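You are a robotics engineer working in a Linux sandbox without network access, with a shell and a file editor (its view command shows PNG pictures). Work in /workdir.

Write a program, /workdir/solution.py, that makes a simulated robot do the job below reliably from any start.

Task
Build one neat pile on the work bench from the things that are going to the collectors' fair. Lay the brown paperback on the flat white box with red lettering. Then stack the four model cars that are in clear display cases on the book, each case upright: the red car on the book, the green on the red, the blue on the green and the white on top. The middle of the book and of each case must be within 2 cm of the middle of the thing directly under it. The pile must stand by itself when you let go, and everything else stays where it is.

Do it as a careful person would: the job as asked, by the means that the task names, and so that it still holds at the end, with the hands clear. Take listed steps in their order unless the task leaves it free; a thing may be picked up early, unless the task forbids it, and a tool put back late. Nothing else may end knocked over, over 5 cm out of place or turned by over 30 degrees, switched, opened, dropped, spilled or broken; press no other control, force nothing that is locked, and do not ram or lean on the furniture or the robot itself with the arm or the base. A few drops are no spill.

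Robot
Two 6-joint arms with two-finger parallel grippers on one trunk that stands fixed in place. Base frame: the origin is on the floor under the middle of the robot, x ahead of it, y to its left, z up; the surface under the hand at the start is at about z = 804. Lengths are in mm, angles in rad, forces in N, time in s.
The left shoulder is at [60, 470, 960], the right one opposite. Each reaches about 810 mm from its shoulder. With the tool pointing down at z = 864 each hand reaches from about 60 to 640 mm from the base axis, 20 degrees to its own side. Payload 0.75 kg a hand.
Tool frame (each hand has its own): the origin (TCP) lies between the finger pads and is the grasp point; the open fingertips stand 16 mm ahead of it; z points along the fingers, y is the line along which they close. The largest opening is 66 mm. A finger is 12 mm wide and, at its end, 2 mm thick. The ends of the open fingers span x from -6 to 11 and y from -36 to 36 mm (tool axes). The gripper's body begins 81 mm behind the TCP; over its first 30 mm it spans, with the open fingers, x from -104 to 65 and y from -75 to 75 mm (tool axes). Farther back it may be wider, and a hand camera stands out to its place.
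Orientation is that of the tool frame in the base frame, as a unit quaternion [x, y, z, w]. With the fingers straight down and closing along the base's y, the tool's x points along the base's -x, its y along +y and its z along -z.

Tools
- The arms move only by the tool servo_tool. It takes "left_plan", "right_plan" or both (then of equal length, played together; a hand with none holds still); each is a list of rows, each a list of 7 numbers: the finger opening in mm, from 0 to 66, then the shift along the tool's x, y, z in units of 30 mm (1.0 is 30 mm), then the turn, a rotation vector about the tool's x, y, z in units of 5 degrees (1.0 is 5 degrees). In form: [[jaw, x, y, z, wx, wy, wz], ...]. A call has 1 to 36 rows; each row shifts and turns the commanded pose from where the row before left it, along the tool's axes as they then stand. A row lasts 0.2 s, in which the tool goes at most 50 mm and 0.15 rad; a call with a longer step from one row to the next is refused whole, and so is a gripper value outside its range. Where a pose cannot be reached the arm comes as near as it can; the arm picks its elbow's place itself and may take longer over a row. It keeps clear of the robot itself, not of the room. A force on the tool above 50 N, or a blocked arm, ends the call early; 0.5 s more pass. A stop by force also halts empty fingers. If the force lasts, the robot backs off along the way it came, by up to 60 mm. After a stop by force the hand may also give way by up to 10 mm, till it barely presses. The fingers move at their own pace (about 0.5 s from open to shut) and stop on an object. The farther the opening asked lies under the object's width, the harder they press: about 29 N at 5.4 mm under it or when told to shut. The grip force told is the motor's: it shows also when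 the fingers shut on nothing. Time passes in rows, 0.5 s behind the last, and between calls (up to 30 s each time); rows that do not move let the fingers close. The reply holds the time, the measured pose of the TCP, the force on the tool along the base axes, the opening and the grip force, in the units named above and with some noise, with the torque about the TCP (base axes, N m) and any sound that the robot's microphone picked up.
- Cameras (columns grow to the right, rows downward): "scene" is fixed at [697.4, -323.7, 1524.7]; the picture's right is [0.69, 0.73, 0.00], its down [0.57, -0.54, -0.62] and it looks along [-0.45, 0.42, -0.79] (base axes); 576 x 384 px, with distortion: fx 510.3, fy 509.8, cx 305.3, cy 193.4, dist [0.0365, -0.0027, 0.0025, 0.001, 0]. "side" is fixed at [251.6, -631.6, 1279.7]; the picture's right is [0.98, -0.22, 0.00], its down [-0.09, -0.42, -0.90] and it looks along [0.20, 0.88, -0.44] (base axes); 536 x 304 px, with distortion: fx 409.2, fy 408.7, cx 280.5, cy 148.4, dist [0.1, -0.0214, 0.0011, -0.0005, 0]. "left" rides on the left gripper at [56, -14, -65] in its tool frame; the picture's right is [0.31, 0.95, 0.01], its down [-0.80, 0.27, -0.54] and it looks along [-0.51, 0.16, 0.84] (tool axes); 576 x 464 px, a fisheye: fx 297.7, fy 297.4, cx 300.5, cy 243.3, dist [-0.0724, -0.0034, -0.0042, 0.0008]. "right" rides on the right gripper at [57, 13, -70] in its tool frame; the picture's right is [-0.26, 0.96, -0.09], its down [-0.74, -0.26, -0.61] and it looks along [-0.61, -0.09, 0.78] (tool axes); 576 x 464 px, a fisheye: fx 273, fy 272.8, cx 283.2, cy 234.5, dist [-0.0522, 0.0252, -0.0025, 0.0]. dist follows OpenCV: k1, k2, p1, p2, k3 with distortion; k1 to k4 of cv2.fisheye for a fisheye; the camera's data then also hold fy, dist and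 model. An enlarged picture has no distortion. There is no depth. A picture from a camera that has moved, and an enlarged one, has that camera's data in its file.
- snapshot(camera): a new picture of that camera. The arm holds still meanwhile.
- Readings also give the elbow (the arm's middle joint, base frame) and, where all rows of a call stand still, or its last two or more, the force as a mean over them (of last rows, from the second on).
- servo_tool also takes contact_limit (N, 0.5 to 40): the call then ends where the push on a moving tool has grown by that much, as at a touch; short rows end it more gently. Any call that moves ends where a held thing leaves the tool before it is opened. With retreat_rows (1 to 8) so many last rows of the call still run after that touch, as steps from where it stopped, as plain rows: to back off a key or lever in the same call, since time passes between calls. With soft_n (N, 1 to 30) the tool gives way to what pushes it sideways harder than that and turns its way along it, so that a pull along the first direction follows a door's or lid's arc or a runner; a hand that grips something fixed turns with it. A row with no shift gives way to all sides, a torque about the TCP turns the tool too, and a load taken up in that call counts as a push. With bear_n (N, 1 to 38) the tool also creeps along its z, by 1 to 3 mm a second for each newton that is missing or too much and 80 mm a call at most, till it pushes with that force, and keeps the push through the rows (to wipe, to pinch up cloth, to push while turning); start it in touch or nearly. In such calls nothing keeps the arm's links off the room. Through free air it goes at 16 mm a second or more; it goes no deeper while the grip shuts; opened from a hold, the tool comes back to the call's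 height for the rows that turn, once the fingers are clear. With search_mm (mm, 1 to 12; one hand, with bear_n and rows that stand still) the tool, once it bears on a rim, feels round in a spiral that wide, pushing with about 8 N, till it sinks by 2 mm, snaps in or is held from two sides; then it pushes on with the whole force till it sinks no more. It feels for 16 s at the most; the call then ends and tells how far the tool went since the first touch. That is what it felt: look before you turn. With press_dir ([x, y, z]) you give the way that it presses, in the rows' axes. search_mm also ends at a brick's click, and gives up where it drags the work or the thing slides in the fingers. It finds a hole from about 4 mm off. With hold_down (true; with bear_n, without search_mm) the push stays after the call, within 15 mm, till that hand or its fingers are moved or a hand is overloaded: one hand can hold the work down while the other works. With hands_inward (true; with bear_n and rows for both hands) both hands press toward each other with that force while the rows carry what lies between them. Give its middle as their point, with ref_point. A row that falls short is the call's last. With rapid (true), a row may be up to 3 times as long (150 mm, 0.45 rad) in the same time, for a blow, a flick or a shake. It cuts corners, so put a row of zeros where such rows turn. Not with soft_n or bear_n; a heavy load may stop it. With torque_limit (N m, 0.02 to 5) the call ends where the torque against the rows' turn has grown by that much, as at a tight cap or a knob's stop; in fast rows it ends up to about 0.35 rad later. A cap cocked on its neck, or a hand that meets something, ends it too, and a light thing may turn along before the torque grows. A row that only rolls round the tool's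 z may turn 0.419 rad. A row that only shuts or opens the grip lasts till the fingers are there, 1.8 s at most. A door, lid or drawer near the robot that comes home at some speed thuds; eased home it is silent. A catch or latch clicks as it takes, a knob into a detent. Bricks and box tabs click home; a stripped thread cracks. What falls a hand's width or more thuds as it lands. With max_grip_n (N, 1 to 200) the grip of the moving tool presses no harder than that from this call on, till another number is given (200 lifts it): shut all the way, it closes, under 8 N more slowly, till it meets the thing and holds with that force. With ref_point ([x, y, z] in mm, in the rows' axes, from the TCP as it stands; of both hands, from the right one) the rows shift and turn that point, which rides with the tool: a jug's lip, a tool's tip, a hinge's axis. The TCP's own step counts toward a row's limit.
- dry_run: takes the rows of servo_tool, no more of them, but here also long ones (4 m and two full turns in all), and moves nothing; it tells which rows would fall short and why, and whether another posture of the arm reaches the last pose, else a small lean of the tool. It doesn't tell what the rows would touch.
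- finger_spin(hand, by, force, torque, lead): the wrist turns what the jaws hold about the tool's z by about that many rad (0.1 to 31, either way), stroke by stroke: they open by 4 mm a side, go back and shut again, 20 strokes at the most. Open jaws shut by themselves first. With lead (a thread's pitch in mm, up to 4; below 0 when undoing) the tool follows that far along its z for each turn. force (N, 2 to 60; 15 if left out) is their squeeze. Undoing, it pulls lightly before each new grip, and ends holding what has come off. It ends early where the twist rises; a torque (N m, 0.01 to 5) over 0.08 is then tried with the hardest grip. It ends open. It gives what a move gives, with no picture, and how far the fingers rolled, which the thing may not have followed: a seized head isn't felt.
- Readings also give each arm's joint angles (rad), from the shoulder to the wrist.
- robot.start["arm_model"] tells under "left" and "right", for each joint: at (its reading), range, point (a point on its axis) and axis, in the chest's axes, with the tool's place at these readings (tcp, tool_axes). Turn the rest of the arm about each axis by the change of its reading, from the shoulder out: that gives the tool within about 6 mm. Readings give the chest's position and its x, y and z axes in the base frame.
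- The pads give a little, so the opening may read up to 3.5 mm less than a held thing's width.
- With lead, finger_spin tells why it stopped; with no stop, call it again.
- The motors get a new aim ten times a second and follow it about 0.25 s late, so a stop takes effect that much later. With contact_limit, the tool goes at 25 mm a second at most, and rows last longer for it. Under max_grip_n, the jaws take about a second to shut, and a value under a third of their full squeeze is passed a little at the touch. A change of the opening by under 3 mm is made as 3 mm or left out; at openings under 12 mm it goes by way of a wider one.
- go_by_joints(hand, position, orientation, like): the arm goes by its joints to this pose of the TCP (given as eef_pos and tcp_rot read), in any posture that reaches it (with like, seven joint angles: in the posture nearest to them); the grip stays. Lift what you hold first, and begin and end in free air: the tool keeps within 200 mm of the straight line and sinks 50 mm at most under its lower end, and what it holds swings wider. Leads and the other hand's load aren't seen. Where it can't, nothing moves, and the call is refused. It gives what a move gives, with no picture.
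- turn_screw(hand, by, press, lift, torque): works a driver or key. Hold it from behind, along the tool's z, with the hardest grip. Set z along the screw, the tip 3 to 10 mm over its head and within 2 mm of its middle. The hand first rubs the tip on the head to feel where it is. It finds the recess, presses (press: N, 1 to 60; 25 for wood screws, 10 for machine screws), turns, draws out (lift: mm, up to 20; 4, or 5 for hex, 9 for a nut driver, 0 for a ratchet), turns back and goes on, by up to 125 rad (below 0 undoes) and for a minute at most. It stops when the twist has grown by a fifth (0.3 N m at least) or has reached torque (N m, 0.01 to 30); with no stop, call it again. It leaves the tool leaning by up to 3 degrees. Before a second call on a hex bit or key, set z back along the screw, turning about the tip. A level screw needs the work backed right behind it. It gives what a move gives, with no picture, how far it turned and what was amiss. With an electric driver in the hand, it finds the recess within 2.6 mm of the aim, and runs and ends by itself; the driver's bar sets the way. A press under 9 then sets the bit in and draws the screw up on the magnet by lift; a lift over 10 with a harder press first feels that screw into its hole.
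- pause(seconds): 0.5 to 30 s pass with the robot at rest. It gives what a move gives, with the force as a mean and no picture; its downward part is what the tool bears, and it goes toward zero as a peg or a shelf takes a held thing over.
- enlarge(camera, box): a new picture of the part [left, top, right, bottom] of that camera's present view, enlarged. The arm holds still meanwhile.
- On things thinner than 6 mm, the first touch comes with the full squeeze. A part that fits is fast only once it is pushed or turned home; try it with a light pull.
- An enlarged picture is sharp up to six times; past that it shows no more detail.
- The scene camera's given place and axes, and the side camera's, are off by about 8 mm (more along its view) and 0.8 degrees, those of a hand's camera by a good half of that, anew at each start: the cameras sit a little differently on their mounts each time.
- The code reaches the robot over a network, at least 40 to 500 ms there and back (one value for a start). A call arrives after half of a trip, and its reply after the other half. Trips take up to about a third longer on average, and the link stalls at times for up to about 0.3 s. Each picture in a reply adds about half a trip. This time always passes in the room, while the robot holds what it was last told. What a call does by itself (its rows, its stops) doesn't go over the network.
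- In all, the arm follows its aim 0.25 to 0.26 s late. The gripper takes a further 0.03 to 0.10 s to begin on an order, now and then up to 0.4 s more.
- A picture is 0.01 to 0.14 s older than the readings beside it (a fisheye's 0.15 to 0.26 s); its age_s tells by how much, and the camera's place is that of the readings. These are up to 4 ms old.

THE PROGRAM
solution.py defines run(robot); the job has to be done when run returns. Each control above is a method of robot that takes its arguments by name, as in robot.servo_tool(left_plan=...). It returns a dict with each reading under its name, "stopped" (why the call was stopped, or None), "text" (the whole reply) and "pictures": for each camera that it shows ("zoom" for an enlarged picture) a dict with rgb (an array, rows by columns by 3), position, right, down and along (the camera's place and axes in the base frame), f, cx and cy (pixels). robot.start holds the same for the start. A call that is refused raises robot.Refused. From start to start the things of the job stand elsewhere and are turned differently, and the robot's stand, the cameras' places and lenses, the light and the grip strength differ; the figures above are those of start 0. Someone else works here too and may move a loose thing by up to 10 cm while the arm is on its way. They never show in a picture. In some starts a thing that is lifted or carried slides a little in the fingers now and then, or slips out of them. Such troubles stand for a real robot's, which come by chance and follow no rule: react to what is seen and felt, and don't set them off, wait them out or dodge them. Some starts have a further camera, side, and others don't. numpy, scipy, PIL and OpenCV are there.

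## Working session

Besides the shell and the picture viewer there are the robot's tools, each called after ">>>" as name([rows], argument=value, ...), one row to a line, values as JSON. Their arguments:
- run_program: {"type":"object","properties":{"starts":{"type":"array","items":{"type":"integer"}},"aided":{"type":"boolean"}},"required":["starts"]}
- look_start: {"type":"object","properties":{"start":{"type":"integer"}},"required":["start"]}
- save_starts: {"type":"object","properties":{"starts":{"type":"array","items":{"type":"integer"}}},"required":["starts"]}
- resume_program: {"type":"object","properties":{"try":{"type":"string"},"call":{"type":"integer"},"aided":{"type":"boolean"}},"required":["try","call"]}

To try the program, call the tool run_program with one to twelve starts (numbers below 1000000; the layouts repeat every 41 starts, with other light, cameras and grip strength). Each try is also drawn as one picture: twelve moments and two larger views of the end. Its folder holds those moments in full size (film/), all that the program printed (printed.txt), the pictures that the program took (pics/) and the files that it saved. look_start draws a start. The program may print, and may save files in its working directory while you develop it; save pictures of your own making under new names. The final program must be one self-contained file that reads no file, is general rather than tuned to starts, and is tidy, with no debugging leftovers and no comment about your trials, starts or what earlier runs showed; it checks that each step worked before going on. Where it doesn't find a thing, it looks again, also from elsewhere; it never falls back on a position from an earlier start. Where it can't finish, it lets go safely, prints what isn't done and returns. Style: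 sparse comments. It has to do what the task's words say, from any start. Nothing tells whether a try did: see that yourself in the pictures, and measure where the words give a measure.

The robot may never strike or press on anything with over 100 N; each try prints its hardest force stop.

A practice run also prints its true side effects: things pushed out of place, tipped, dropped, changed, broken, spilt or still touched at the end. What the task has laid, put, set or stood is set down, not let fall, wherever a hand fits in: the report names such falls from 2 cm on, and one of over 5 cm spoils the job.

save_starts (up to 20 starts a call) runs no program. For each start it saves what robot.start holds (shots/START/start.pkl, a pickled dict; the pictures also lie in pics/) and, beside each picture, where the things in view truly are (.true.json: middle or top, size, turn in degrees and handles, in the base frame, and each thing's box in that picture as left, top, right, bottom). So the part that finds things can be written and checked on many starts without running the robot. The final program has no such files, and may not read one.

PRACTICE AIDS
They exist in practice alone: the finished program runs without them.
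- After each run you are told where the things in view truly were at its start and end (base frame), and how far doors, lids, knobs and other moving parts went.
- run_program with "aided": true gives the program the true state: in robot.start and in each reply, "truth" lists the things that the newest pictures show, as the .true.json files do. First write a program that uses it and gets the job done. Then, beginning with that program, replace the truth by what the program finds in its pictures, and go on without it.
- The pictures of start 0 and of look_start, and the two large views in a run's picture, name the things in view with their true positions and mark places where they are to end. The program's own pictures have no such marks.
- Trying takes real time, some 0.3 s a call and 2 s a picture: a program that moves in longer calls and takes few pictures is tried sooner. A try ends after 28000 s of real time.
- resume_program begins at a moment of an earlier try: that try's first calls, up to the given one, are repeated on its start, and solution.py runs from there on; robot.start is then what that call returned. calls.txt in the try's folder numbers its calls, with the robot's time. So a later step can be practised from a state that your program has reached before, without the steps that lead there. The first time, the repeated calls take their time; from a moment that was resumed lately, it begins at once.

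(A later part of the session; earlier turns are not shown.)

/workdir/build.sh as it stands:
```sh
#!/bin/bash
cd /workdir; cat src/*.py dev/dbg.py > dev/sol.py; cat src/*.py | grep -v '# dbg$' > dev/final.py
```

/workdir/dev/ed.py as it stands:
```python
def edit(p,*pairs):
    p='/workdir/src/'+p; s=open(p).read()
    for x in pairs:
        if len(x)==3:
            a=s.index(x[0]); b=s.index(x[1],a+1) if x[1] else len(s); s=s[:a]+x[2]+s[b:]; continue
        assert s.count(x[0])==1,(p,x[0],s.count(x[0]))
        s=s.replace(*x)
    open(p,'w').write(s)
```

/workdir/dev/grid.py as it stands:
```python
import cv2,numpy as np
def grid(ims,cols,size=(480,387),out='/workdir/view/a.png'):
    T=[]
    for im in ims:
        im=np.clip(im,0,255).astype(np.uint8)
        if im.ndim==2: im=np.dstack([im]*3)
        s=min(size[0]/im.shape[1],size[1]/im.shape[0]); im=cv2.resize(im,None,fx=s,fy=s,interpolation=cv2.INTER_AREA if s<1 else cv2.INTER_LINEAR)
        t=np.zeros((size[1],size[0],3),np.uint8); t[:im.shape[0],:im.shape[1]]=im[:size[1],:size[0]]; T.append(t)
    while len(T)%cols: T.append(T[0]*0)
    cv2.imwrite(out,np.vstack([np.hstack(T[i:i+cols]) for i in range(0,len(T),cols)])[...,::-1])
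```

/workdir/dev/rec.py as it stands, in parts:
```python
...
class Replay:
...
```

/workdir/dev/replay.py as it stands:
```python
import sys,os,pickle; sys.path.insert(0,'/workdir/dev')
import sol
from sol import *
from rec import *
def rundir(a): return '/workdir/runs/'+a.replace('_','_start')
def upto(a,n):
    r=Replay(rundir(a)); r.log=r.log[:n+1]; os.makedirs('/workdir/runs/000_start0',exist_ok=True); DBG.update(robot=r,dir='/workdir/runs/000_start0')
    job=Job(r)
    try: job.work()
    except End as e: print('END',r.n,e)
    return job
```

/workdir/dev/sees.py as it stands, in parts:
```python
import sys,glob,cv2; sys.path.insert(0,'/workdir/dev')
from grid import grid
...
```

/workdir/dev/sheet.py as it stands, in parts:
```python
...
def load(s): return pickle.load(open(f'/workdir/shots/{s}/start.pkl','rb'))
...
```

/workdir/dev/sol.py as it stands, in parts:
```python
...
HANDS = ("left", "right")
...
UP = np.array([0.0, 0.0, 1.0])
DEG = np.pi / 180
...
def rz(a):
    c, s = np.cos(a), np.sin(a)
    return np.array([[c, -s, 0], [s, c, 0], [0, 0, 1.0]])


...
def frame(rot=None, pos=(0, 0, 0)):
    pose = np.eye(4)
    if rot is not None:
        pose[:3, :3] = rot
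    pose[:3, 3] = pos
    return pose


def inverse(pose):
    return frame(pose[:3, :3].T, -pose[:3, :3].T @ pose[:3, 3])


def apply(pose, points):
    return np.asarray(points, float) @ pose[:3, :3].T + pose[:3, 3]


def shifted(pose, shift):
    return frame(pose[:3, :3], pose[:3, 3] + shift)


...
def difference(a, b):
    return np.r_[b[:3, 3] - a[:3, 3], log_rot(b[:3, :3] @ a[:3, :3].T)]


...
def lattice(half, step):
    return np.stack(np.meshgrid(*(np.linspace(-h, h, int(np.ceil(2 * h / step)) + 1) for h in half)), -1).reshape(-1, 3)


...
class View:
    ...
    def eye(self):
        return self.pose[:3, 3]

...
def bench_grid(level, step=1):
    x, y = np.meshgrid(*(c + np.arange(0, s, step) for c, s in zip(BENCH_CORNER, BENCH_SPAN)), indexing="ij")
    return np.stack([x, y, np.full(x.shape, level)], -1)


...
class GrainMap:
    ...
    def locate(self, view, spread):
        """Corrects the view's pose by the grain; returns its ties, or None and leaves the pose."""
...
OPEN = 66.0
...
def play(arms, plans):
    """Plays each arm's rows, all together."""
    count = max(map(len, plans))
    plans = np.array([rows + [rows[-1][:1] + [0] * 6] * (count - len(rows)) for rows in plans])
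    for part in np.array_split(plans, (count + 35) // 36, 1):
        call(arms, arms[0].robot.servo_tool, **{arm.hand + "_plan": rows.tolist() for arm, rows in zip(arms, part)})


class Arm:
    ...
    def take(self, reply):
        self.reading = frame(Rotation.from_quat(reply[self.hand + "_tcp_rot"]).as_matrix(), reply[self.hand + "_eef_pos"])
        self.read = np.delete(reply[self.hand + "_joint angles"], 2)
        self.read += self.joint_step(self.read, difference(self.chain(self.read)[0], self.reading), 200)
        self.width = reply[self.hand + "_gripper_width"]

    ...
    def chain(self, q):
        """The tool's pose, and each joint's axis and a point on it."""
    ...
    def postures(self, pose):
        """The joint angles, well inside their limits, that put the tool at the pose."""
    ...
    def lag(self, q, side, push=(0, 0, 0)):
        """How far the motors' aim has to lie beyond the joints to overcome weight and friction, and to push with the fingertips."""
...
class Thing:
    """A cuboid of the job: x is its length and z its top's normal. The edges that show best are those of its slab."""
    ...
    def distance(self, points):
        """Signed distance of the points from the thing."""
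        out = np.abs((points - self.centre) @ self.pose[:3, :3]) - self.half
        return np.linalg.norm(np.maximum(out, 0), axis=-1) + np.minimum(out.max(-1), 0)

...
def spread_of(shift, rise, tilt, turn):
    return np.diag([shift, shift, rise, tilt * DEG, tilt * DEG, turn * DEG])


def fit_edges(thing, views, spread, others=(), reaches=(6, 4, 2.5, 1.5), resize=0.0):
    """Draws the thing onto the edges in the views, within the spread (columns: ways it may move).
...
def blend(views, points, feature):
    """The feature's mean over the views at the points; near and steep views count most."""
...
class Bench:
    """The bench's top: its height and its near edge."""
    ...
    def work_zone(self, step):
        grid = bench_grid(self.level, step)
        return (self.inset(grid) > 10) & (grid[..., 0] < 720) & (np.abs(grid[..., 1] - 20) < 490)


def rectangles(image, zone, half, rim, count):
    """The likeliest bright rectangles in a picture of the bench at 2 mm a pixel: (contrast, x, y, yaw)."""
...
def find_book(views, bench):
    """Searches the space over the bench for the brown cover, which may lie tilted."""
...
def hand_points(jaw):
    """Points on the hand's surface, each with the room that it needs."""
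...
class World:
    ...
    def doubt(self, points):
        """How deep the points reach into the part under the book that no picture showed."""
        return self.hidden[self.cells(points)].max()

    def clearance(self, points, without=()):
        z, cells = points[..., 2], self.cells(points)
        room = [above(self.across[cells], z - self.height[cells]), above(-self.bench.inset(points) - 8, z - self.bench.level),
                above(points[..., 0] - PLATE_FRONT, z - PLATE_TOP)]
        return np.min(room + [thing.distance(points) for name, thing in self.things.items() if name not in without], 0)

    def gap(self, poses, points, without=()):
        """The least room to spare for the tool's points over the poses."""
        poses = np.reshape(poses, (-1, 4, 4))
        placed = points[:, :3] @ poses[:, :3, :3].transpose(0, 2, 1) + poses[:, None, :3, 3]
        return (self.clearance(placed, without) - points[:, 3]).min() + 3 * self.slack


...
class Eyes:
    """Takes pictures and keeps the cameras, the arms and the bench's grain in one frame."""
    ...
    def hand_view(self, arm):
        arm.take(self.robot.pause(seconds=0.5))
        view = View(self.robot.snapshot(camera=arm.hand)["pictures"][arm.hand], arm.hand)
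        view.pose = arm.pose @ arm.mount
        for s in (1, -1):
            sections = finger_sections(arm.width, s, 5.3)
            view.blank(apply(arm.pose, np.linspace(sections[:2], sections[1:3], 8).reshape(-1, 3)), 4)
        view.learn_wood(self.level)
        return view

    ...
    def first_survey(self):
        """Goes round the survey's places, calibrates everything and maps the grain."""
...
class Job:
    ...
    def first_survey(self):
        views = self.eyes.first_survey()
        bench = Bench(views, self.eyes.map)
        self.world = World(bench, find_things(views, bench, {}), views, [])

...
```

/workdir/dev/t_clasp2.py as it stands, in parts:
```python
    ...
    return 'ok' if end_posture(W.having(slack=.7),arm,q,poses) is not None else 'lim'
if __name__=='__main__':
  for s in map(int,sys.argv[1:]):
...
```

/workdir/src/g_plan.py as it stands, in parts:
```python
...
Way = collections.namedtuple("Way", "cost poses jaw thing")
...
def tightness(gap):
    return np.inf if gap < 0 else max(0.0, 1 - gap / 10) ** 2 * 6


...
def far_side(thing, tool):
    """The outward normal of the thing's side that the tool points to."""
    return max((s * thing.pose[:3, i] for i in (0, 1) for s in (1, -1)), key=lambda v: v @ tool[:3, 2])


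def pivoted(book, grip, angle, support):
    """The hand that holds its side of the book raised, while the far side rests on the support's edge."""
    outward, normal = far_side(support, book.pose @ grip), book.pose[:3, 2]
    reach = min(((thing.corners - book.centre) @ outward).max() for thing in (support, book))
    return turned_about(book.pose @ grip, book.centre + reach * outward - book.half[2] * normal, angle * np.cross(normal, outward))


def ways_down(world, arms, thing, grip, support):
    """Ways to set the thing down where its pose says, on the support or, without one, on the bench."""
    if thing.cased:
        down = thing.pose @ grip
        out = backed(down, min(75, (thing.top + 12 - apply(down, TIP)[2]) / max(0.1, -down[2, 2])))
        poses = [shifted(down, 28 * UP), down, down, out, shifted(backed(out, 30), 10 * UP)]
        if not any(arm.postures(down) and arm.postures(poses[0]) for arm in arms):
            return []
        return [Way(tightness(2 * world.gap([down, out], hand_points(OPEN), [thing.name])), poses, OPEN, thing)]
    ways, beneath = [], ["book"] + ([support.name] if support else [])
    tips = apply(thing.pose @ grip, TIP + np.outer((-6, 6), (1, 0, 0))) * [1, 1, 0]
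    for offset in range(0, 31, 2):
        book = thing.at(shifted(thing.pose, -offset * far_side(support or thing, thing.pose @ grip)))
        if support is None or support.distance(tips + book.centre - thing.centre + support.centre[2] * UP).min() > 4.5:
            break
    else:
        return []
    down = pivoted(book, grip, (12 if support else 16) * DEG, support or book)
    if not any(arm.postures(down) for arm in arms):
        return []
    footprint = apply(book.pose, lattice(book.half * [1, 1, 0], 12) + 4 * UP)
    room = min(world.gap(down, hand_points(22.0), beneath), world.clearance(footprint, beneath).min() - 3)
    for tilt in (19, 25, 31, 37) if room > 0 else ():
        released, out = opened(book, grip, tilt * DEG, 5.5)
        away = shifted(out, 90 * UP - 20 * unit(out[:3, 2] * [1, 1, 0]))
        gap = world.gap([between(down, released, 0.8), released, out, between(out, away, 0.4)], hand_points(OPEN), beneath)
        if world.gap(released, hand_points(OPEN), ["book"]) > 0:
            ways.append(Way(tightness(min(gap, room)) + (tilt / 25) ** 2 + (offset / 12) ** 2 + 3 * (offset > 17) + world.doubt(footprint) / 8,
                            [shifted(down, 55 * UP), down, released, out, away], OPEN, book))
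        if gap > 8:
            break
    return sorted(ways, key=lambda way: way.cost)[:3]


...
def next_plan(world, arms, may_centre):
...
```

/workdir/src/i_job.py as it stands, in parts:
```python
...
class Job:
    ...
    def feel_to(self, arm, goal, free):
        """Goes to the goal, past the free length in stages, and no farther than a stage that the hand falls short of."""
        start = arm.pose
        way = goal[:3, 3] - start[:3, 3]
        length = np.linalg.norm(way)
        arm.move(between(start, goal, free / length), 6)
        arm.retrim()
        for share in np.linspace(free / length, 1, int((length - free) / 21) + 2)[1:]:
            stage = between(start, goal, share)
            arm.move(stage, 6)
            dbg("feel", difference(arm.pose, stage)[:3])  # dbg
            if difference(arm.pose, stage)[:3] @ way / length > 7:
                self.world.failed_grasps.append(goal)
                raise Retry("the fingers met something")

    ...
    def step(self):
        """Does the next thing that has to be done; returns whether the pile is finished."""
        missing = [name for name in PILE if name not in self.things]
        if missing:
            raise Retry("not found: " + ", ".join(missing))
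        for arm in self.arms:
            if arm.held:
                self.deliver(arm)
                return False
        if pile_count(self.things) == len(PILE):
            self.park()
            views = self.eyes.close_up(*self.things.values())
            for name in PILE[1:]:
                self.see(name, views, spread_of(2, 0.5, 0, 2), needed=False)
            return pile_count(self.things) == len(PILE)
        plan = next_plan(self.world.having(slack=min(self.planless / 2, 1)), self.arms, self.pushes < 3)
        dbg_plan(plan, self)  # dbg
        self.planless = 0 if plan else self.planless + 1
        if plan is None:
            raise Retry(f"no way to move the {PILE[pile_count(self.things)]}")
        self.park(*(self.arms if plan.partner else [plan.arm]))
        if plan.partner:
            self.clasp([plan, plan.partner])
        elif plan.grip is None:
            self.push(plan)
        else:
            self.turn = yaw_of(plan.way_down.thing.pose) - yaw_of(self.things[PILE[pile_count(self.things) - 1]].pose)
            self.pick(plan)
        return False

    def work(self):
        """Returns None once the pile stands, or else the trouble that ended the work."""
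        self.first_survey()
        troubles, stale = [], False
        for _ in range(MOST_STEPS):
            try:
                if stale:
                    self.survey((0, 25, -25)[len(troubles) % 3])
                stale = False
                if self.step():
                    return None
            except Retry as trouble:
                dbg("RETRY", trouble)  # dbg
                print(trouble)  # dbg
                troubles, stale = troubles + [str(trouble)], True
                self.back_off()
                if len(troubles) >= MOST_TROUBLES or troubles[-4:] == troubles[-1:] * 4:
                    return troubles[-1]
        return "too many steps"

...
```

```bash
cd /workdir && cat > /tmp/e.py <<'E'
import sys; sys.path.insert(0,'/workdir/dev')
from ed import edit
edit('g_plan.py',
('    down = pivoted(book, grip, (12 if support else 16) * DEG, support or book)\n','    for tilt in (19, 25, 31, 37)',
'''    for slope in (12, 14.5, 17, 20):
        down = pivoted(book, grip, slope * DEG, support)
        if not any(arm.postures(down) for arm in arms):
            return []
        room = world.gap(down, hand_points(22.0), beneath)
        if room > 4:
            break
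    footprint = apply(book.pose, lattice(book.half * [1, 1, 0], 12) + 4 * UP)
    room = min(room, world.clearance(footprint, beneath).min() - 3)
    cost = ((slope - 12) / 4) ** 2 + (offset / 12) ** 2 + 3 * (offset > 17) + world.doubt(footprint) / 8
'''),
('''            ways.append(Way(tightness(min(gap, room)) + (tilt / 25) ** 2 + (offset / 12) ** 2 + 3 * (offset > 17) + world.doubt(footprint) / 8,
                            [shifted(down, 55 * UP), down, released, out, away], OPEN, book))
''','''            poses = [shifted(down, 55 * UP), down, released, out, away]
            ways.append(Way(cost + tightness(min(gap, room)) + (tilt / 25) ** 2, poses, OPEN, book))
'''),
('    ways, beneath = [], ["book"] + ([support.name] if support else [])\n    tips','    ways, beneath = [], ["book", support.name]\n    tips'),
('far_side(support or thing, thing.pose @ grip)','far_side(support, thing.pose @ grip)'),
('if support is None or support.distance(tips','if support.distance(tips'),
('"""Ways to set the thing down where its pose says, on the support or, without one, on the bench."""','"""Ways to set the thing down where its pose says. The book\'s far side lands first, and its held side overhangs."""'),
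)
edit('i_job.py',
('''                self.world.failed_grasps.append(goal)
''',''),
('''        plan = next_plan(self.world''','''        plan = self.errand = next_plan(self.world'''),
('''                troubles, stale = troubles + [str(trouble)], True
''','''                if self.errand and self.errand.grip is not None and not stale:
                    self.world.failed_grasps.append(self.errand.way_in.thing.pose @ self.errand.grip)
                troubles, stale = troubles + [str(trouble)], True
'''))
E
python /tmp/e.py && ./build.sh && cat dev/sees.py && python dev/sees.py 021_13 6-8 18
```

```text
import sys,glob,cv2; sys.path.insert(0,'/workdir/dev')
from grid import grid
F=[]
for a in sys.argv[1:]:
    if '_' in a: d='/workdir/runs/'+a.replace('_','_start')
    else:
        lo,hi=(a.split('-')*2)[:2]
        for n in range(int(lo),int(hi)+1): F+=sorted(glob.glob(d+'/see%03d_*.jpg'%n))
grid([cv2.imread(f)[...,::-1] for f in F],min(len(F),4 if len(F)>6 else 3),(440,350) if len(F)>6 else (576,464))
```

View /workdir/view/a.png

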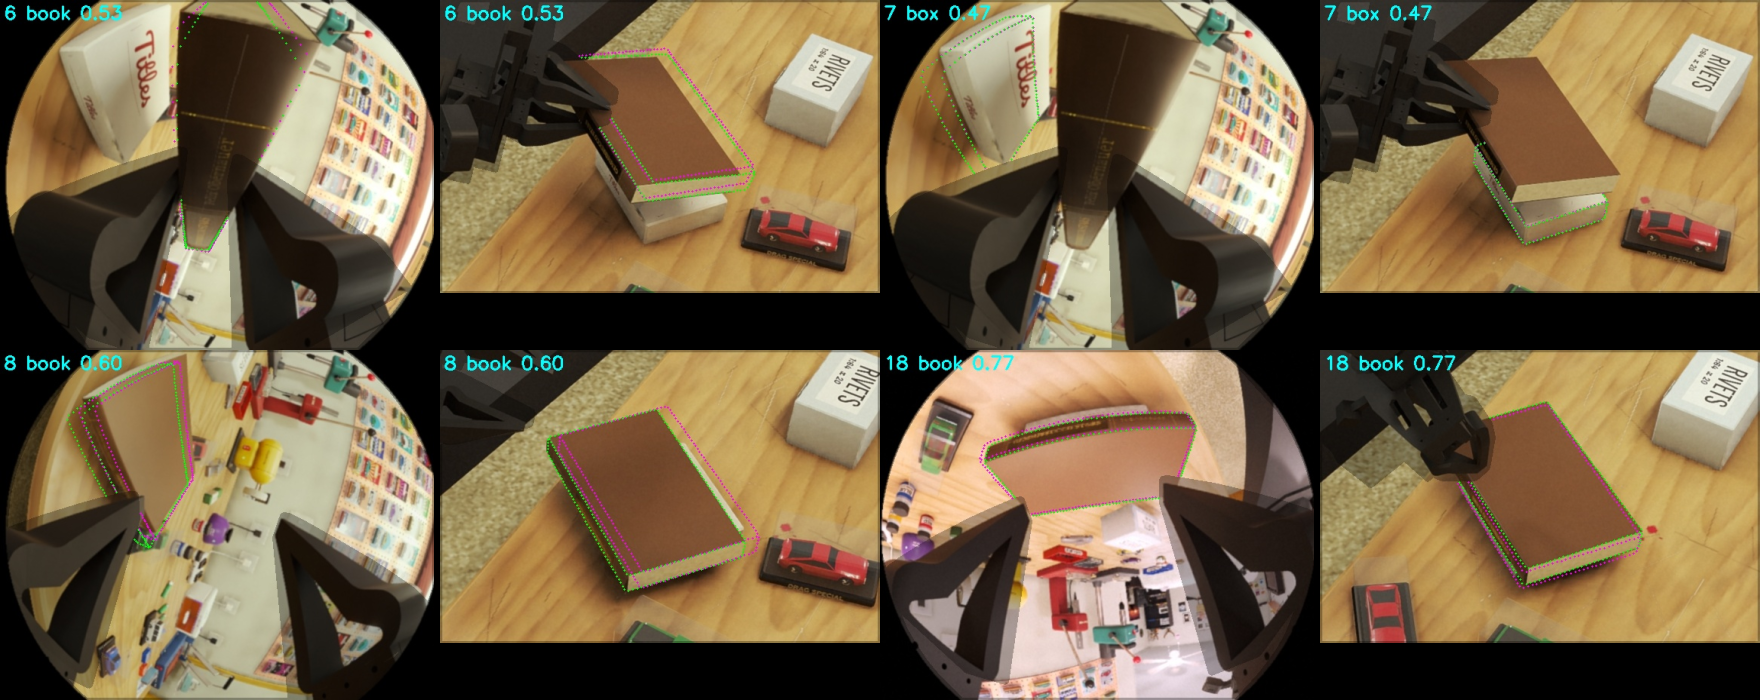

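```bash
cd /workdir && cat src/b_view.py src/c_edges.py
```

```text
# ---------------------------------------------------------------- pictures

class View:
    """A picture with its lens and the best known pose of its camera."""

    def __init__(self, picture, camera):
        self.camera = camera
        self.rgb = cv2.GaussianBlur(picture["rgb"].astype(np.float32), (0, 0), 0.6)
        self.focal = np.array([picture["f"], picture.get("fy", picture["f"])])
        self.centre = np.array([picture["cx"], picture["cy"]])
        self.model = picture.get("model")
        self.dist = np.array(picture["dist"], float) if self.model else np.zeros(5)
        u, _, v = np.linalg.svd(np.array([picture["right"], picture["down"], picture["along"]]).T)
        self.given = frame(u @ v, picture["position"])
        self.pose = self.given
        self.clear = np.ones(self.rgb.shape[:2], np.uint8)
        if self.model == "fisheye":
            lit = (cv2.GaussianBlur(self.rgb.max(2), (0, 0), 2) > 45).astype(np.uint8)
            hull = cv2.convexHull(cv2.findNonZero(lit))
            self.clear = cv2.fillConvexPoly(np.zeros_like(lit), hull, 1)
        self.clear = cv2.erode(self.clear, np.ones((7, 7), np.uint8), borderValue=0)
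        self.wood, self.features = None, {}

    @property
    def eye(self):
        return self.pose[:3, 3]

    def project(self, points, pose=None):
        pose = self.pose if pose is None else pose
        local = (np.asarray(points, float) - pose[:3, 3]) @ pose[:3, :3]
        x, y, z, k = local[..., 0], local[..., 1], local[..., 2], self.dist
        if self.model == "fisheye":
            r = np.maximum(np.hypot(x, y), 1e-9)
            t = np.arctan2(r, z)
            s = np.minimum(t, 1.4) ** 2
            gain = t * (1 + s * (k[0] + s * (k[1] + s * (k[2] + s * k[3])))) / r
            u, v = x * gain, y * gain
        else:
            x, y = x / np.maximum(z, 1e-3), y / np.maximum(z, 1e-3)
            s = np.minimum(x * x + y * y, 1.2)
            gain = 1 + s * (k[0] + s * (k[1] + s * k[4]))
            u = x * gain + 2 * k[2] * x * y + k[3] * (s + 2 * x * x)
            v = y * gain + 2 * k[3] * x * y + k[2] * (s + 2 * y * y)
        return np.clip(np.stack([u, v], -1) * self.focal + self.centre, -1e4, 1e4)

    def rays(self, pixels):
        """Unit rays in the camera's axes."""
        flat, k = (np.asarray(pixels, float).reshape(-1, 2) - self.centre) / self.focal, self.dist
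        if self.model == "fisheye":
            r = np.linalg.norm(flat, axis=1)
            t = r
            for _ in range(12):
                s = np.minimum(t, 1.4) ** 2
                t = r / (1 + s * (k[0] + s * (k[1] + s * (k[2] + s * k[3]))))
            return np.c_[unit(flat) * np.sin(t)[:, None], np.cos(t)]
        flat = cv2.undistortPoints(flat[:, None], np.eye(3), k)[:, 0]
        return unit(np.c_[flat, np.ones(len(flat))])

    def sample(self, pixels, image=None):
        image = self.rgb if image is None else image
        flat = pixels.reshape(-1, 2).astype(np.float32)
        count = len(flat)
        flat = np.r_[flat, np.zeros((1024 - count % 1024, 2), np.float32)].reshape(-1, 1024, 2)
        mode = cv2.INTER_NEAREST if image.dtype == np.uint8 else cv2.INTER_LINEAR
        values = cv2.remap(image, flat, None, mode).reshape((-1,) + image.shape[2:])
        return values[:count].reshape(pixels.shape[:-1] + image.shape[2:])

    def sees(self, pixels):
        return self.sample(pixels, self.clear) > 0

    def blank(self, points, grow=7):
        """Marks the hull of the points as hiding what lies behind it."""
        hull = cv2.convexHull(np.round(self.project(points)).astype(np.int32))
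        cv2.fillConvexPoly(self.clear, hull, 0)
        cv2.polylines(self.clear, [hull], True, 0, 2 * grow)

    def learn_wood(self, level):
        """Finds the bench's colour in this picture and the pixels that have it."""
        spots = self.project(bench_grid(level, 10)[11:].reshape(-1, 3))
        seen = tint(self.sample(spots[self.sees(spots)]))
        seen = seen[(seen[:, 2] > 0.2) & (seen[:, 0] > 3.6) & (np.abs(seen[:, 1] - 0.18) < 0.22)]
        self.tone = np.median(seen, 0) if len(seen) > 20 else np.array([5.0, 0.18, 0.5])
        self.tint = tint(cv2.GaussianBlur(self.rgb, (0, 0), 0.8)) - self.tone.astype(np.float32)
        light, red, yellow = self.tint.transpose(2, 0, 1)
        shade = np.minimum(light, 0)
        self.wood = ((np.abs(red + 0.1 * shade) < 0.11 - 0.05 * shade) & (light > -1.1)
                     & (yellow > -0.5 * self.tone[2] - 0.15 * shade) & (yellow < 0.27 - 0.35 * shade) & (self.clear > 0)).astype(np.uint8)


def tint(rgb):
    """Log brightness, red over green and green over blue."""
    log = np.log(rgb + 10)
    return np.stack([log.mean(-1), log[..., 0] - log[..., 1], log[..., 1] - log[..., 2]], -1)


def on_level(pose, rays, level):
    way = rays @ pose[:3, :3].T
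    return pose[:3, 3] + way * ((level - pose[2, 3]) / np.minimum(way[:, 2], -0.02))[:, None]


BENCH_CORNER = np.array([200.0, -500.0])
BENCH_SPAN = (560, 1040)


def bench_grid(level, step=1):
    x, y = np.meshgrid(*(c + np.arange(0, s, step) for c, s in zip(BENCH_CORNER, BENCH_SPAN)), indexing="ij")
    return np.stack([x, y, np.full(x.shape, level)], -1)


# ---------------------------------------------------------------- the bench's grain as a map

def grain(view, level):
    """The wood grain seen from straight above at 1 mm a pixel, and how much each pixel counts."""
    points = bench_grid(level, 4)
    pixels = view.project(points)
    size = np.linalg.svd(np.stack(np.gradient(pixels, 4, axis=(0, 1)), -1), compute_uv=False)[..., 1]
    spread = np.array([[0.25, 0, 0], [0, 0.25, 0]])

    def full(image):
        return cv2.warpAffine(image.astype(np.float32), spread, BENCH_SPAN[::-1], borderMode=cv2.BORDER_REPLICATE,
                              flags=cv2.INTER_LINEAR | cv2.WARP_INVERSE_MAP)

    def blur(image, sigma):
        return cv2.GaussianBlur(image, (0, 0), sigma)

    pixels, size = full(pixels), full(size)
    wood = view.sample(pixels, view.wood & view.clear) * (size > 0.3)
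    wood = cv2.erode(wood.astype(np.uint8), np.ones((7, 7), np.uint8)).astype(np.float32)
    light = view.sample(pixels, np.log(view.rgb[..., 1] + view.rgb[..., 2] + 20)) * wood
    fine = (blur(light, 1.2) / (blur(wood, 1.2) + 1e-3) - blur(light, 5) / (blur(wood, 5) + 1e-3)) * wood
    power = np.sqrt(blur(fine * fine, 10) / (blur(wood, 10) + 1e-3) + 0.004 ** 2)
    return np.clip(fine / power, -2.5, 2.5), wood * np.minimum(size, 1.5) ** 2


class GrainMap:
    PATCH = 40

    def __init__(self, level):
        self.level = level
        self.total, self.weight, self.agreed, self.pairs = np.zeros((4, *BENCH_SPAN), np.float32)

    def add(self, view):
        image, weight = grain(view, self.level)
        self.agreed += image * weight * self.total
        self.pairs += weight * self.weight
        self.total += image * weight
        self.weight += weight

    def agreement(self):
        """Near 1 where the views show the same grain, which they do only on the bench's top."""
        return ramp(cv2.blur(self.agreed / (self.pairs + 1e-3), (5, 41)), 0.05, 0.3)

    def matches(self, view, reach):
        """Patch centres, the view's rays to them, and each patch's likeness to the map at every shift."""
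        image, weight = grain(view, self.level)
        known = cv2.copyMakeBorder(self.total / (self.weight + 0.01), *[reach] * 4, cv2.BORDER_CONSTANT)
        n, spots, scores = self.PATCH, [], []
        for i, j in itertools.product(*(range(0, s - n + 1, n * 3 // 4) for s in BENCH_SPAN)):
            if np.mean((weight[i:i + n, j:j + n] > 0) & (self.weight[i:i + n, j:j + n] > 0)) > 0.35:
                window = known[i:i + n + 2 * reach, j:j + n + 2 * reach]
                scores.append(cv2.matchTemplate(window, image[i:i + n, j:j + n], cv2.TM_CCORR) / n ** 2)
                spots.append([*(BENCH_CORNER + [i, j] + (n - 1) / 2), self.level])
        spots = np.array(spots).reshape(-1, 3)
        return spots, unit((spots - view.eye) @ view.pose[:3, :3]), np.array(scores)

    def coarse_pose(self, view, spread):
        """Searches round the view's pose, spread (mm, rad) wide, for the one that suits the map best."""
        reach = int(min(48, 6 + 2.5 * spread[0] + 800 * spread[1]))
        spots, rays, scores = self.matches(view, reach)
        if len(spots) < 6:
            return view.pose
        sigma = np.repeat(spread, 3)
        moves = np.array([on_level(nudged(view.pose, d * 0.01), rays, self.level) - spots
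                          for d in np.diag(sigma)])[..., :2] * 100
        rng = np.random.default_rng(0)
        tries = rng.normal(size=(6000, 6))
        index = np.arange(len(spots))
        for width, smooth in ((0.35, 3.0), (0.2, 2.0), (0.12, 1.2), (0.06, 0.6), (0.03, 0.3), (0.0, 0.3)):
            soft = ndimage.gaussian_filter(ndimage.maximum_filter(scores, (1, int(smooth) + 1, int(smooth) + 1)),
                                           (0, smooth / 2, smooth / 2))
            cell = np.clip(np.round(np.tensordot(tries, moves, 1) + reach).astype(int), 0, 2 * reach)
            merit = soft[index, cell[..., 0], cell[..., 1]].sum(1) - 0.05 * (tries ** 2).sum(1)
            best = tries[np.argsort(-merit)[:100]]
            mixed = best[rng.integers(100, size=(3, 3000))]
            tries = np.r_[best, mixed[0] + 0.5 * (mixed[1] - mixed[2]) * rng.random((3000, 1))
                          + width * rng.normal(size=(3000, 6)) * rng.random((3000, 1))]
        return nudged(view.pose, best[0] * sigma)

    def ties(self, view):
        """Rays of the view, the map's points that they meet, and a weight matrix for each pair."""
        reach = 5
        spots, rays, scores = self.matches(view, reach)
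        found = []
        for spot, ray, score in zip(spots, rays, scores):
            away = np.hypot(*np.mgrid[1 - reach:reach, 1 - reach:reach])
            i, j = np.unravel_index(np.argmax(score[1:-1, 1:-1] - 0.004 * away ** 2), away.shape)
            near = score[i:i + 3, j:j + 3].astype(float)
            twist = (near[2, 2] + near[0, 0] - near[0, 2] - near[2, 0]) / 4
            bend = -np.array([[near[0, 1] - 2 * near[1, 1] + near[2, 1], twist],
                              [twist, near[1, 0] - 2 * near[1, 1] + near[1, 2]]])
            values, axes = np.linalg.eigh(bend)
            if near[1, 1] > 0.15 and values[1] > 0.015:
                values = np.maximum(values, 0.002)
                slope = np.array([near[2, 1] - near[0, 1], near[1, 2] - near[1, 0]]) / 2
                shift = np.array([i, j]) + 1 - reach + axes @ np.clip(axes.T @ slope / values, -1.5, 1.5)
                found.append((ray, spot + [*shift, 0], np.sqrt(np.maximum(values - 0.004, 0) * 40)[:, None] * axes.T))
        return tuple(np.array(column) for column in zip(*found)) if len(found) >= 5 else None

    def locate(self, view, spread):
        """Corrects the view's pose by the grain; returns its ties, or None and leaves the pose."""
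        guess, sigma = view.pose, np.repeat(spread, 3)
        view.pose = self.coarse_pose(view, spread)
        for _ in range(2):
            ties = self.ties(view)
            if ties is None:
                break

            def residuals(delta):
                return tie_errors(nudged(guess, delta), ties, self.level), delta / sigma

            delta, _ = least_squares(residuals, difference(guess, view.pose), sigma)
            view.pose = nudged(guess, delta)
        if ties is not None:
            good = np.linalg.norm(tie_errors(view.pose, ties, self.level).reshape(-1, 2), axis=1) < 2
            if good.sum() >= 8 and good.mean() > 0.6:
                return tuple(column[good] for column in ties)
        view.pose = guess
        return None


def tie_errors(pose, ties, level, spots=None):
    rays, mapped, weights = ties
    miss = on_level(pose, rays, level) - (mapped if spots is None else spots)
    return np.einsum("nij,nj->ni", weights, miss[:, :2]).ravel()


# ---------------------------------------------------------------- edges

class Outline:
    """Points on a model's edges in its own axes, each with the edge's direction and a point just inside."""

    def __init__(self, edges, spacing, margin=2.0):
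        parts = []
        for number, (a, b, inside) in enumerate(edges):
            length = np.linalg.norm(b - a)
            along = np.linspace(margin, length - margin, max(2, int(length / spacing)))[:, None]
            points = a + unit(b - a) * along
            parts.append((points, points + unit(b - a), points + unit(inside), np.full(len(points), number)))
        self.points, self.ahead, self.inside, self.edge = (np.concatenate(p) for p in zip(*parts))

    def keep(self, mask):
        self.points, self.ahead, self.inside, self.edge = (p[mask] for p in (self.points, self.ahead, self.inside, self.edge))
        return self

    def in_picture(self, view, pose):
        """The points' pixels and the outward normals there."""
        pixels, ahead, inside = (view.project(apply(pose, p)) for p in (self.points, self.ahead, self.inside))
        normals = unit(ahead - pixels)[:, ::-1] * [1, -1]
        return pixels, normals * np.where(np.sum(normals * (inside - pixels), 1) > 0, -1, 1)[:, None]


def edge_profiles(view, pixels, normals, reach, dark):
    """How strong an edge lies at each step along the normals; with dark, only edges that are dark inside."""
    steps = np.arange(-reach - 1, reach + 2)[:, None]
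    spots = pixels[:, None] + steps * normals[:, None]
    along = (normals[:, ::-1] * [1, -1])[:, None]
    left, middle, right = (view.sample(spots + k * along) for k in (-1.5, 0, 1.5))
    mean = (left + middle + right) / 3
    across, lengthwise = mean[:, 2:] - mean[:, :-2], (right - left)[:, 1:-1] / 1.5
    if dark:
        strength = across.mean(-1) - 0.7 * np.abs(lengthwise.mean(-1))
    else:
        strength = (np.linalg.norm(across, axis=-1) - 0.7 * np.linalg.norm(lengthwise, axis=-1)) / 1.7
    brightest = ndimage.maximum_filter1d(mean.mean(-1), 7, axis=1)[:, 1:-1]
    return np.maximum(strength, 0) / (brightest + 25) * view.sees(spots)[:, 1:-1]


def nearest_edges(view, pixels, normals, reach, dark):
    """The likeliest edge near each pixel: its offset along the normal and a weight, 0 where there is none."""
    strength = edge_profiles(view, pixels, normals, reach + 1, dark)
    before, here, after = strength[:, :-2], strength[:, 1:-1], strength[:, 2:]
    peaks = np.where((here >= before) & (here >= after), here / (here + 0.12), 0)
    best = np.argmax(peaks * np.exp(-0.5 * (np.arange(-reach, reach + 1) / (0.8 * reach)) ** 2), 1)
    rows = np.arange(len(best))
    a, b, c, weight = (s[rows, best] for s in (before, here, after, peaks))
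    return best - reach + (c - a) / np.maximum(2 * (2 * b - a - c), 1e-6), np.where(weight > 0.22, weight, 0)


def edge_merit(view, outline, poses, dark, blur):
    """For each pose, the summed evidence of edges under the outline."""
    pixels, normals = outline.in_picture(view, poses[0])
    spots = view.project(np.einsum("kij,nj->kni", poses[:, :3, :3], outline.points) + poses[:, None, :3, 3])
    ahead = view.project(np.einsum("kij,nj->kni", poses[:, :3, :3], outline.ahead) + poses[:, None, :3, 3])
    turned = unit(ahead - spots)[..., ::-1] * [1, -1]
    turned *= np.sign(np.sum(turned[0] * normals, 1))[:, None]
    soft = cv2.GaussianBlur(view.rgb, (0, 0), blur)
    outer, inner = view.sample(spots + 1.2 * blur * turned, soft), view.sample(spots - 1.2 * blur * turned, soft)
    step = (outer - inner).mean(-1) if dark else np.linalg.norm(outer - inner, axis=-1) / 1.7
    step = np.maximum(step, 0) / (np.maximum(outer, inner).mean(-1) + 25)
    return (step / (step + 0.25) * view.sees(spots)).sum(1)
```

```bash
cd /workdir && cat > dev/t_looks.py <<'E'
import sys; sys.path.insert(0,'/workdir/dev')
from replay import *
oc=sol.calibrate
def cal(scene,level,arms,covs,sights):
    r=oc(scene,level,arms,covs,sights)
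    print('ties',[(a.hand[0],len(t[0])) for a,_,t,_ in sights],'level',round(r[1],1),[ (a.calibrated/DEG) for a in arms]); return r
sol.calibrate=cal
ol=GrainMap.locate; last={}
def loc(s,v,sp):
    p=v.pose; t=ol(s,v,sp); last['t']=t; last['d']=difference(p,v.pose); return t
GrainMap.locate=loc
olook=Eyes.look
def look(s,arm):
    v=olook(s,arm); d=difference(arm.chain(arm.read+arm.calibrated)[0],arm.pose)
    print(s.robot.n,arm.hand[0],'q',(arm.read/DEG).round().astype(int),'ties',last['t'] and len(last['t'][0]),d[:3],d[3:]/DEG); return v
Eyes.look=look
upto(sys.argv[1],int(sys.argv[2]))
E
OMP_NUM_THREADS=1 python dev/t_looks.py 021_13 140
```

```text
ties [('l', 123), ('l', 120), ('l', 123), ('l', 190), ('l', 178), ('l', 116), ('r', 111), ('r', 111), ('r', 119), ('r', 168), ('r', 150), ('r', 91)] level 787.6 [array([ 0.3,  0.6, -1. ,  0.4, -0.1, -1.4]), array([-0.9,  0.2,  0.6,  1.5, -0.6,  0. ])]
not found: box
51 l q [ 18   0  95   0  96 -23] ties 142 [ 1.  -2.1  0.7] [ 0.2 -0.   0.1]
55 l q [ 10   5  95   0  66 -94] ties 124 [-0.8  0.8  0. ] [-0.3 -0.1  0.1]
59 l q [  23   24   73   -1   54 -164] ties 122 [-0.   0.8 -0.3] [-0.3 -0.2  0. ]
66 l q [ 48  19  83   0  44 107] ties 198 [-0.3  1.7  0. ] [-0.   0.1 -0.1]
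70 l q [53 15 77  0 79 27] ties 179 [-1.7 -0.8 -0.5] [ 0.3 -0.3  0.1]
73 l q [ 43  -5 106   0  80   7] ties 131 [-0.9 -0.6 -0.5] [ 0.2 -0.2  0. ]
77 r q [ 19   0  94  -2  96 -25] ties 114 [-0.3  0.1 -1.1] [ 0.  -0.1 -0.1]
81 r q [ 11   6  93  -1  66 -95] ties 144 [-0.2  0.2 -0.1] [-0.1 -0.1  0. ]
85 r q [  24   25   71   -2   54 -165] ties 134 [-1.1 -0.8 -0.6] [ 0.1 -0.1 -0. ]
92 r q [ 49  20  81  -2  44 105] ties 173 [ 0.4 -1.1  0.2] [0.1 0.1 0. ]
96 r q [55 15 75 -1 79 25] ties 183 [-0.7 -1.1 -0.7] [-0.1 -0.1  0. ]
99 r q [ 45  -4 104  -2  80   5] ties 113 [ 0.3  0.6 -0.7] [-0.1 -0.  -0.1]
105 l q [  47  -17  154 -127   28   50] ties 28 [-4.7  2.1 -5.6] [0.8 0.5 0.1]
109 l q [  45   -5  154 -144   37   69] ties 12 [-5.9  5.2 -7.3] [ 1.3  0.3 -0. ]
112 l q [  44    8  153 -153   45   79] ties 15 [-5.9  9.1 -4.2] [0.7 0.2 0.3]
118 l q [  41   15  144 -156   43   79] ties None [-6.1  8.6 -4.6] [0.6 0.2 0.3]
123 l q [  39    6  147 -160   46   89] ties 8 [-5.3  9.7 -6.9] [0.9 0.4 0.6]
127 l q [ 80  49  72 -68 100  45] ties None [ 0.1 11.6 -4.5] [2.5 0.  1.4]
136 l q [ 85  48  63 -62 105  33] ties None [ 1.  10.6 -5.4] [2.6 0.  1.4]
END 139 call 139: logged pause, asked go_by_joints
```

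```bash
cd /workdir && cat > dev/t_gather.py <<'E'
import sys; sys.path.insert(0,'/workdir/dev')
from replay import *
def gather(run):
    r=Replay(rundir(run)); job=Job(r); job.eyes.first_survey(); E=job.eyes; out=[]
    prev={a.hand:a.read for a in job.arms}; side={h:np.zeros(6) for h in HANDS}
    for n,(m,k,rep) in enumerate(r.log):
        if isinstance(rep,str): continue
        if m in('servo_tool','go_by_joints','start'):
            for a in job.arms:
                a.take(rep); d=a.read-prev[a.hand]; side[a.hand]=np.where(np.abs(d)>0.002,np.sign(d),side[a.hand]); prev[a.hand]=a.read
        if m=='snapshot':
            arm=job.arms[HANDS.index(k['camera'])]; r.n=n-2; v=E.hand_view(arm)
            t=E.map.locate(v,(6,1.2*DEG))
            if t is not None and len(t[0])>=20: out.append((arm.hand,arm.read,t,v.pose,arm.width,side[arm.hand]))
    for a in job.arms: a.robot=None
    pickle.dump((job.arms,E.level,E.mount_covs,out),open(f'/workdir/cache/sights{run}.pk','wb')); print(run,len(out),flush=True)
for run in sys.argv[1:]:
    try: gather(run)
    except BaseException as e: print(run,repr(e))
E
export OMP_NUM_THREADS=1; python dev/t_gather.py 021_3 021_6 021_7 021_9 018_1 018_11 014_2 & python dev/t_gather.py 021_10 021_12 021_13 021_15 018_16 018_40 013_33; wait
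```

```text
021_3 45
021_10 53
021_12 38
021_6 48
021_7 32
021_13 83
021_9 48
021_15 34
018_16 62
018_1 149
018_40 83
018_11 61
013_33 53
014_2 49
```

```bash
cd /workdir && cat > dev/t_comp.py <<'E'
import sys,glob; sys.path.insert(0,'/workdir/dev')
from replay import *
np.set_printoptions(precision=2)
D=[]
for f in sorted(glob.glob('/workdir/cache/sights*.pk')):
    arms,level,covs,S=pickle.load(open(f,'rb'))
    for arm in arms:
        rows=[]
        for h,read,t,pose,w,side in S:
            if h!=arm.hand or len(t[0])<35 or w<40: continue
            q=read+arm.calibrated; T,ax,pt=arm.chain(q); M=pose@inverse(arm.mount)
            J=np.c_[np.cross(ax,T[:3,3]-pt),ax].T; R=np.kron(np.eye(2),T[:3,:3])
            g=arm.lag(read,np.zeros(6)); g[5]=0.003*ax[5]@np.cross(T[:3,0],UP); g[0]=0.003*ax[4]@np.cross(T[:3,0],UP)
            rows.append((difference(T,M),J,R,g,side,read))
        D.append((f[-10:]+arm.hand[0],rows))
Wt=np.r_[1,1,1,[1/(0.2*DEG)]*3]
def feats(r,mode):
    d,J,R,g,side,q=r; F=[np.zeros(6)]
    if 'k' in mode: F+=[J[:,i]*g[i] for i in range(1,6)]+[J[:,4]*g[0]]
    if 'b' in mode: F+=[J[:,i]*np.tanh(g[i]/0.0005)*DEG for i in range(3,6)]
    if 'h' in mode: F+=[J[:,i]*side[i]*DEG for i in range(6)]
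    if 's' in mode: F+=[J[:,i]*q[i]*DEG for i in range(6)]
    return np.array(F).T
def local(r,mode):
    d,J,R,g,side,q=r; L=[J*1.5*DEG,R*np.repeat([1.5,.3*DEG],3)]
    if 'S' in mode: L+=[J*(q-[.6,.2,1.5,0,1.2,0])*0.3*DEG]
    if 'E' in mode: L+=[J*np.sin(q)*0.3*DEG,J*np.cos(q)*0.3*DEG]
    if 'K' in mode: L+=[J*g*.3]
    return np.hstack(L)
def fit(mode):
    H=0;b=0
    for n,rows in D:
        L=np.vstack([local(r,mode)*Wt[:,None] for r in rows]); F=np.vstack([feats(r,mode)*Wt[:,None] for r in rows]); y=np.concatenate([r[0]*Wt for r in rows])
        P=np.eye(len(y))-L@np.linalg.solve(L.T@L+np.eye(L.shape[1]),L.T); H=H+F.T@P@F; b=b+F.T@P@y
    x=np.linalg.solve(H+1e-3*np.eye(len(b)),b); E=[];A=[];Q=[]
    for n,rows in D:
        L=np.array([local(r,mode)*Wt[:,None] for r in rows]); y=np.array([(r[0]-feats(r,mode)@x)*Wt for r in rows])
        for out,k in ((E,6),(A,len(rows))):
            l=np.vstack(L[:k]); z=np.linalg.solve(l.T@l+np.eye(l.shape[1]),l.T@y[:k].ravel()); out+=list((y-L@z)[6:])
        Q+=[r[5] for r in rows[6:]]
    E,A,Q=map(np.array,(E,A,Q)); e=np.linalg.norm(E[:,:3],axis=1); a=np.linalg.norm(A[:,:3],axis=1); far=np.abs(Q[:,3])>0.9
    print(mode,'pred',np.percentile(e,[50,90,99]),'far',far.sum(),np.percentile(e[far],[50,90]),'| all',np.percentile(a,[50,90,99]),np.percentile(a[far],[50,90]),x[1:])
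if __name__=='__main__':
  for m in sys.argv[1:]: fit(m)
E
OMP_NUM_THREADS=1 python dev/t_comp.py - k b h s kbh kS kE kK
```

```text
- pred [1.41 2.98 7.63] far 70 [2.63 6.2 ] | all [1.17 2.31 5.01] [1.4  2.84] []
k pred [1.43 3.04 7.45] far 70 [2.55 5.81] | all [1.16 2.26 4.96] [1.34 2.78] [ 0.07 -0.99 -0.12  0.02 -0.17 -0.1 ]
b pred [1.41 2.98 7.65] far 70 [2.65 6.13] | all [1.17 2.3  5.03] [1.38 2.81] [-0.01 -0.02 -0.01]
h pred [1.39 2.99 7.66] far 70 [2.6  6.28] | all [1.15 2.3  5.07] [1.38 2.82] [ 0.   -0.01  0.    0.   -0.   -0.  ]
s pred [1.39 3.1  6.46] far 70 [2.43 5.93] | all [1.14 2.17 4.39] [1.27 2.74] [-0.02 -0.08 -0.05 -0.01 -0.14  0.  ]
kbh pred [1.41 2.95 7.55] far 70 [2.51 5.8 ] | all [1.15 2.24 5.  ] [1.34 2.68] [ 0.07 -1.07 -0.08  0.34  0.16 -0.1  -0.01 -0.04 -0.02  0.   -0.01  0.01  0.   -0.01 -0.  ]
kS pred [1.35 2.96 6.61] far 70 [2.33 5.37] | all [0.9  1.8  4.23] [0.89 1.94] [ 0.18 -1.12 -0.16  0.23 -0.78  0.24]
kE pred [1.36 2.89 7.2 ] far 70 [2.52 5.59] | all [0.91 1.74 4.23] [0.9  1.85] [ 0.14 -1.11  0.05 -0.02 -0.36  0.12]
kK pred [1.38 2.98 7.61] far 70 [2.68 5.87] | all [1.08 2.11 5.02] [1.17 2.53] [ 0.04 -0.81 -0.08 -0.02 -0.15 -0.05]
```

```bash
cd /workdir && cat > /tmp/t.py <<'E'
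import sys; sys.path.insert(0,'/workdir/dev')
from replay import *
for run in sys.argv[1:]:
  r=Replay(rundir(run)); job=Job(r); views=job.eyes.first_survey(); bench=Bench(views,job.eyes.map); others=[find_book(views,bench)]
  white = blend(views, bench_grid(bench.level + 30, 2), whiteness)[..., 0]; o=[]
  for contrast, x, y, yaw in rectangles(white, bench.work_zone(2), np.array([60, 45]), 14, 3):
    box = Thing("box", frame(rz(yaw), (x, y, bench.level + 15)))
    box, share = fit_edges(box, views, spread_of(4, 0.7, 0, 4), others, resize=0.02)
    letters = blend(views, apply(box.pose, lattice((36, 14, 0), 1.5) + box.half[2] * UP), redness).mean()
    o.append('(%d %d) c%.2f s%.2f l%.3f'%(x,y,contrast,share,letters))
  print(run,*o,sep=' | ',flush=True)
E
export OMP_NUM_THREADS=1; python /tmp/t.py 021_13 021_10 021_7 021_9 & python /tmp/t.py 021_15 021_3 021_6 021_12; wait;  python dev/sees.py 021_9 31 44 46
```

```text
021_15 | (356 36) c0.73 s0.90 l0.027 | (368 102) c0.20 s0.29 l0.000 | (496 186) c0.19 s0.23 l0.034
021_13 | (376 104) c0.68 s0.95 l0.014 | (434 312) c0.24 s0.37 l0.005 | (434 72) c0.21 s0.33 l0.000
021_10 | (362 116) c0.65 s0.91 l0.065 | (430 298) c0.23 s0.35 l0.041 | (532 -206) c0.19 s0.21 l0.000
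021_3 | (376 168) c0.76 s0.88 l0.043 | (392 234) c0.19 s0.36 l0.009 | (358 104) c0.19 s0.28 l0.000
021_7 | (352 188) c0.67 s0.90 l0.061 | (454 312) c0.26 s0.22 l0.005 | (374 -192) c0.24 s0.44 l0.000
021_6 | (300 108) c0.75 s0.91 l0.048 | (642 128) c0.25 s0.32 l0.000 | (422 312) c0.23 s0.29 l0.000
021_12 | (352 158) c0.68 s0.92 l0.073 | (692 30) c0.23 s0.38 l0.000 | (316 102) c0.18 s0.34 l0.000
021_9 | (306 256) c0.68 s0.86 l0.059 | (314 190) c0.24 s0.25 l0.000 | (298 322) c0.18 s0.30 l0.011
```

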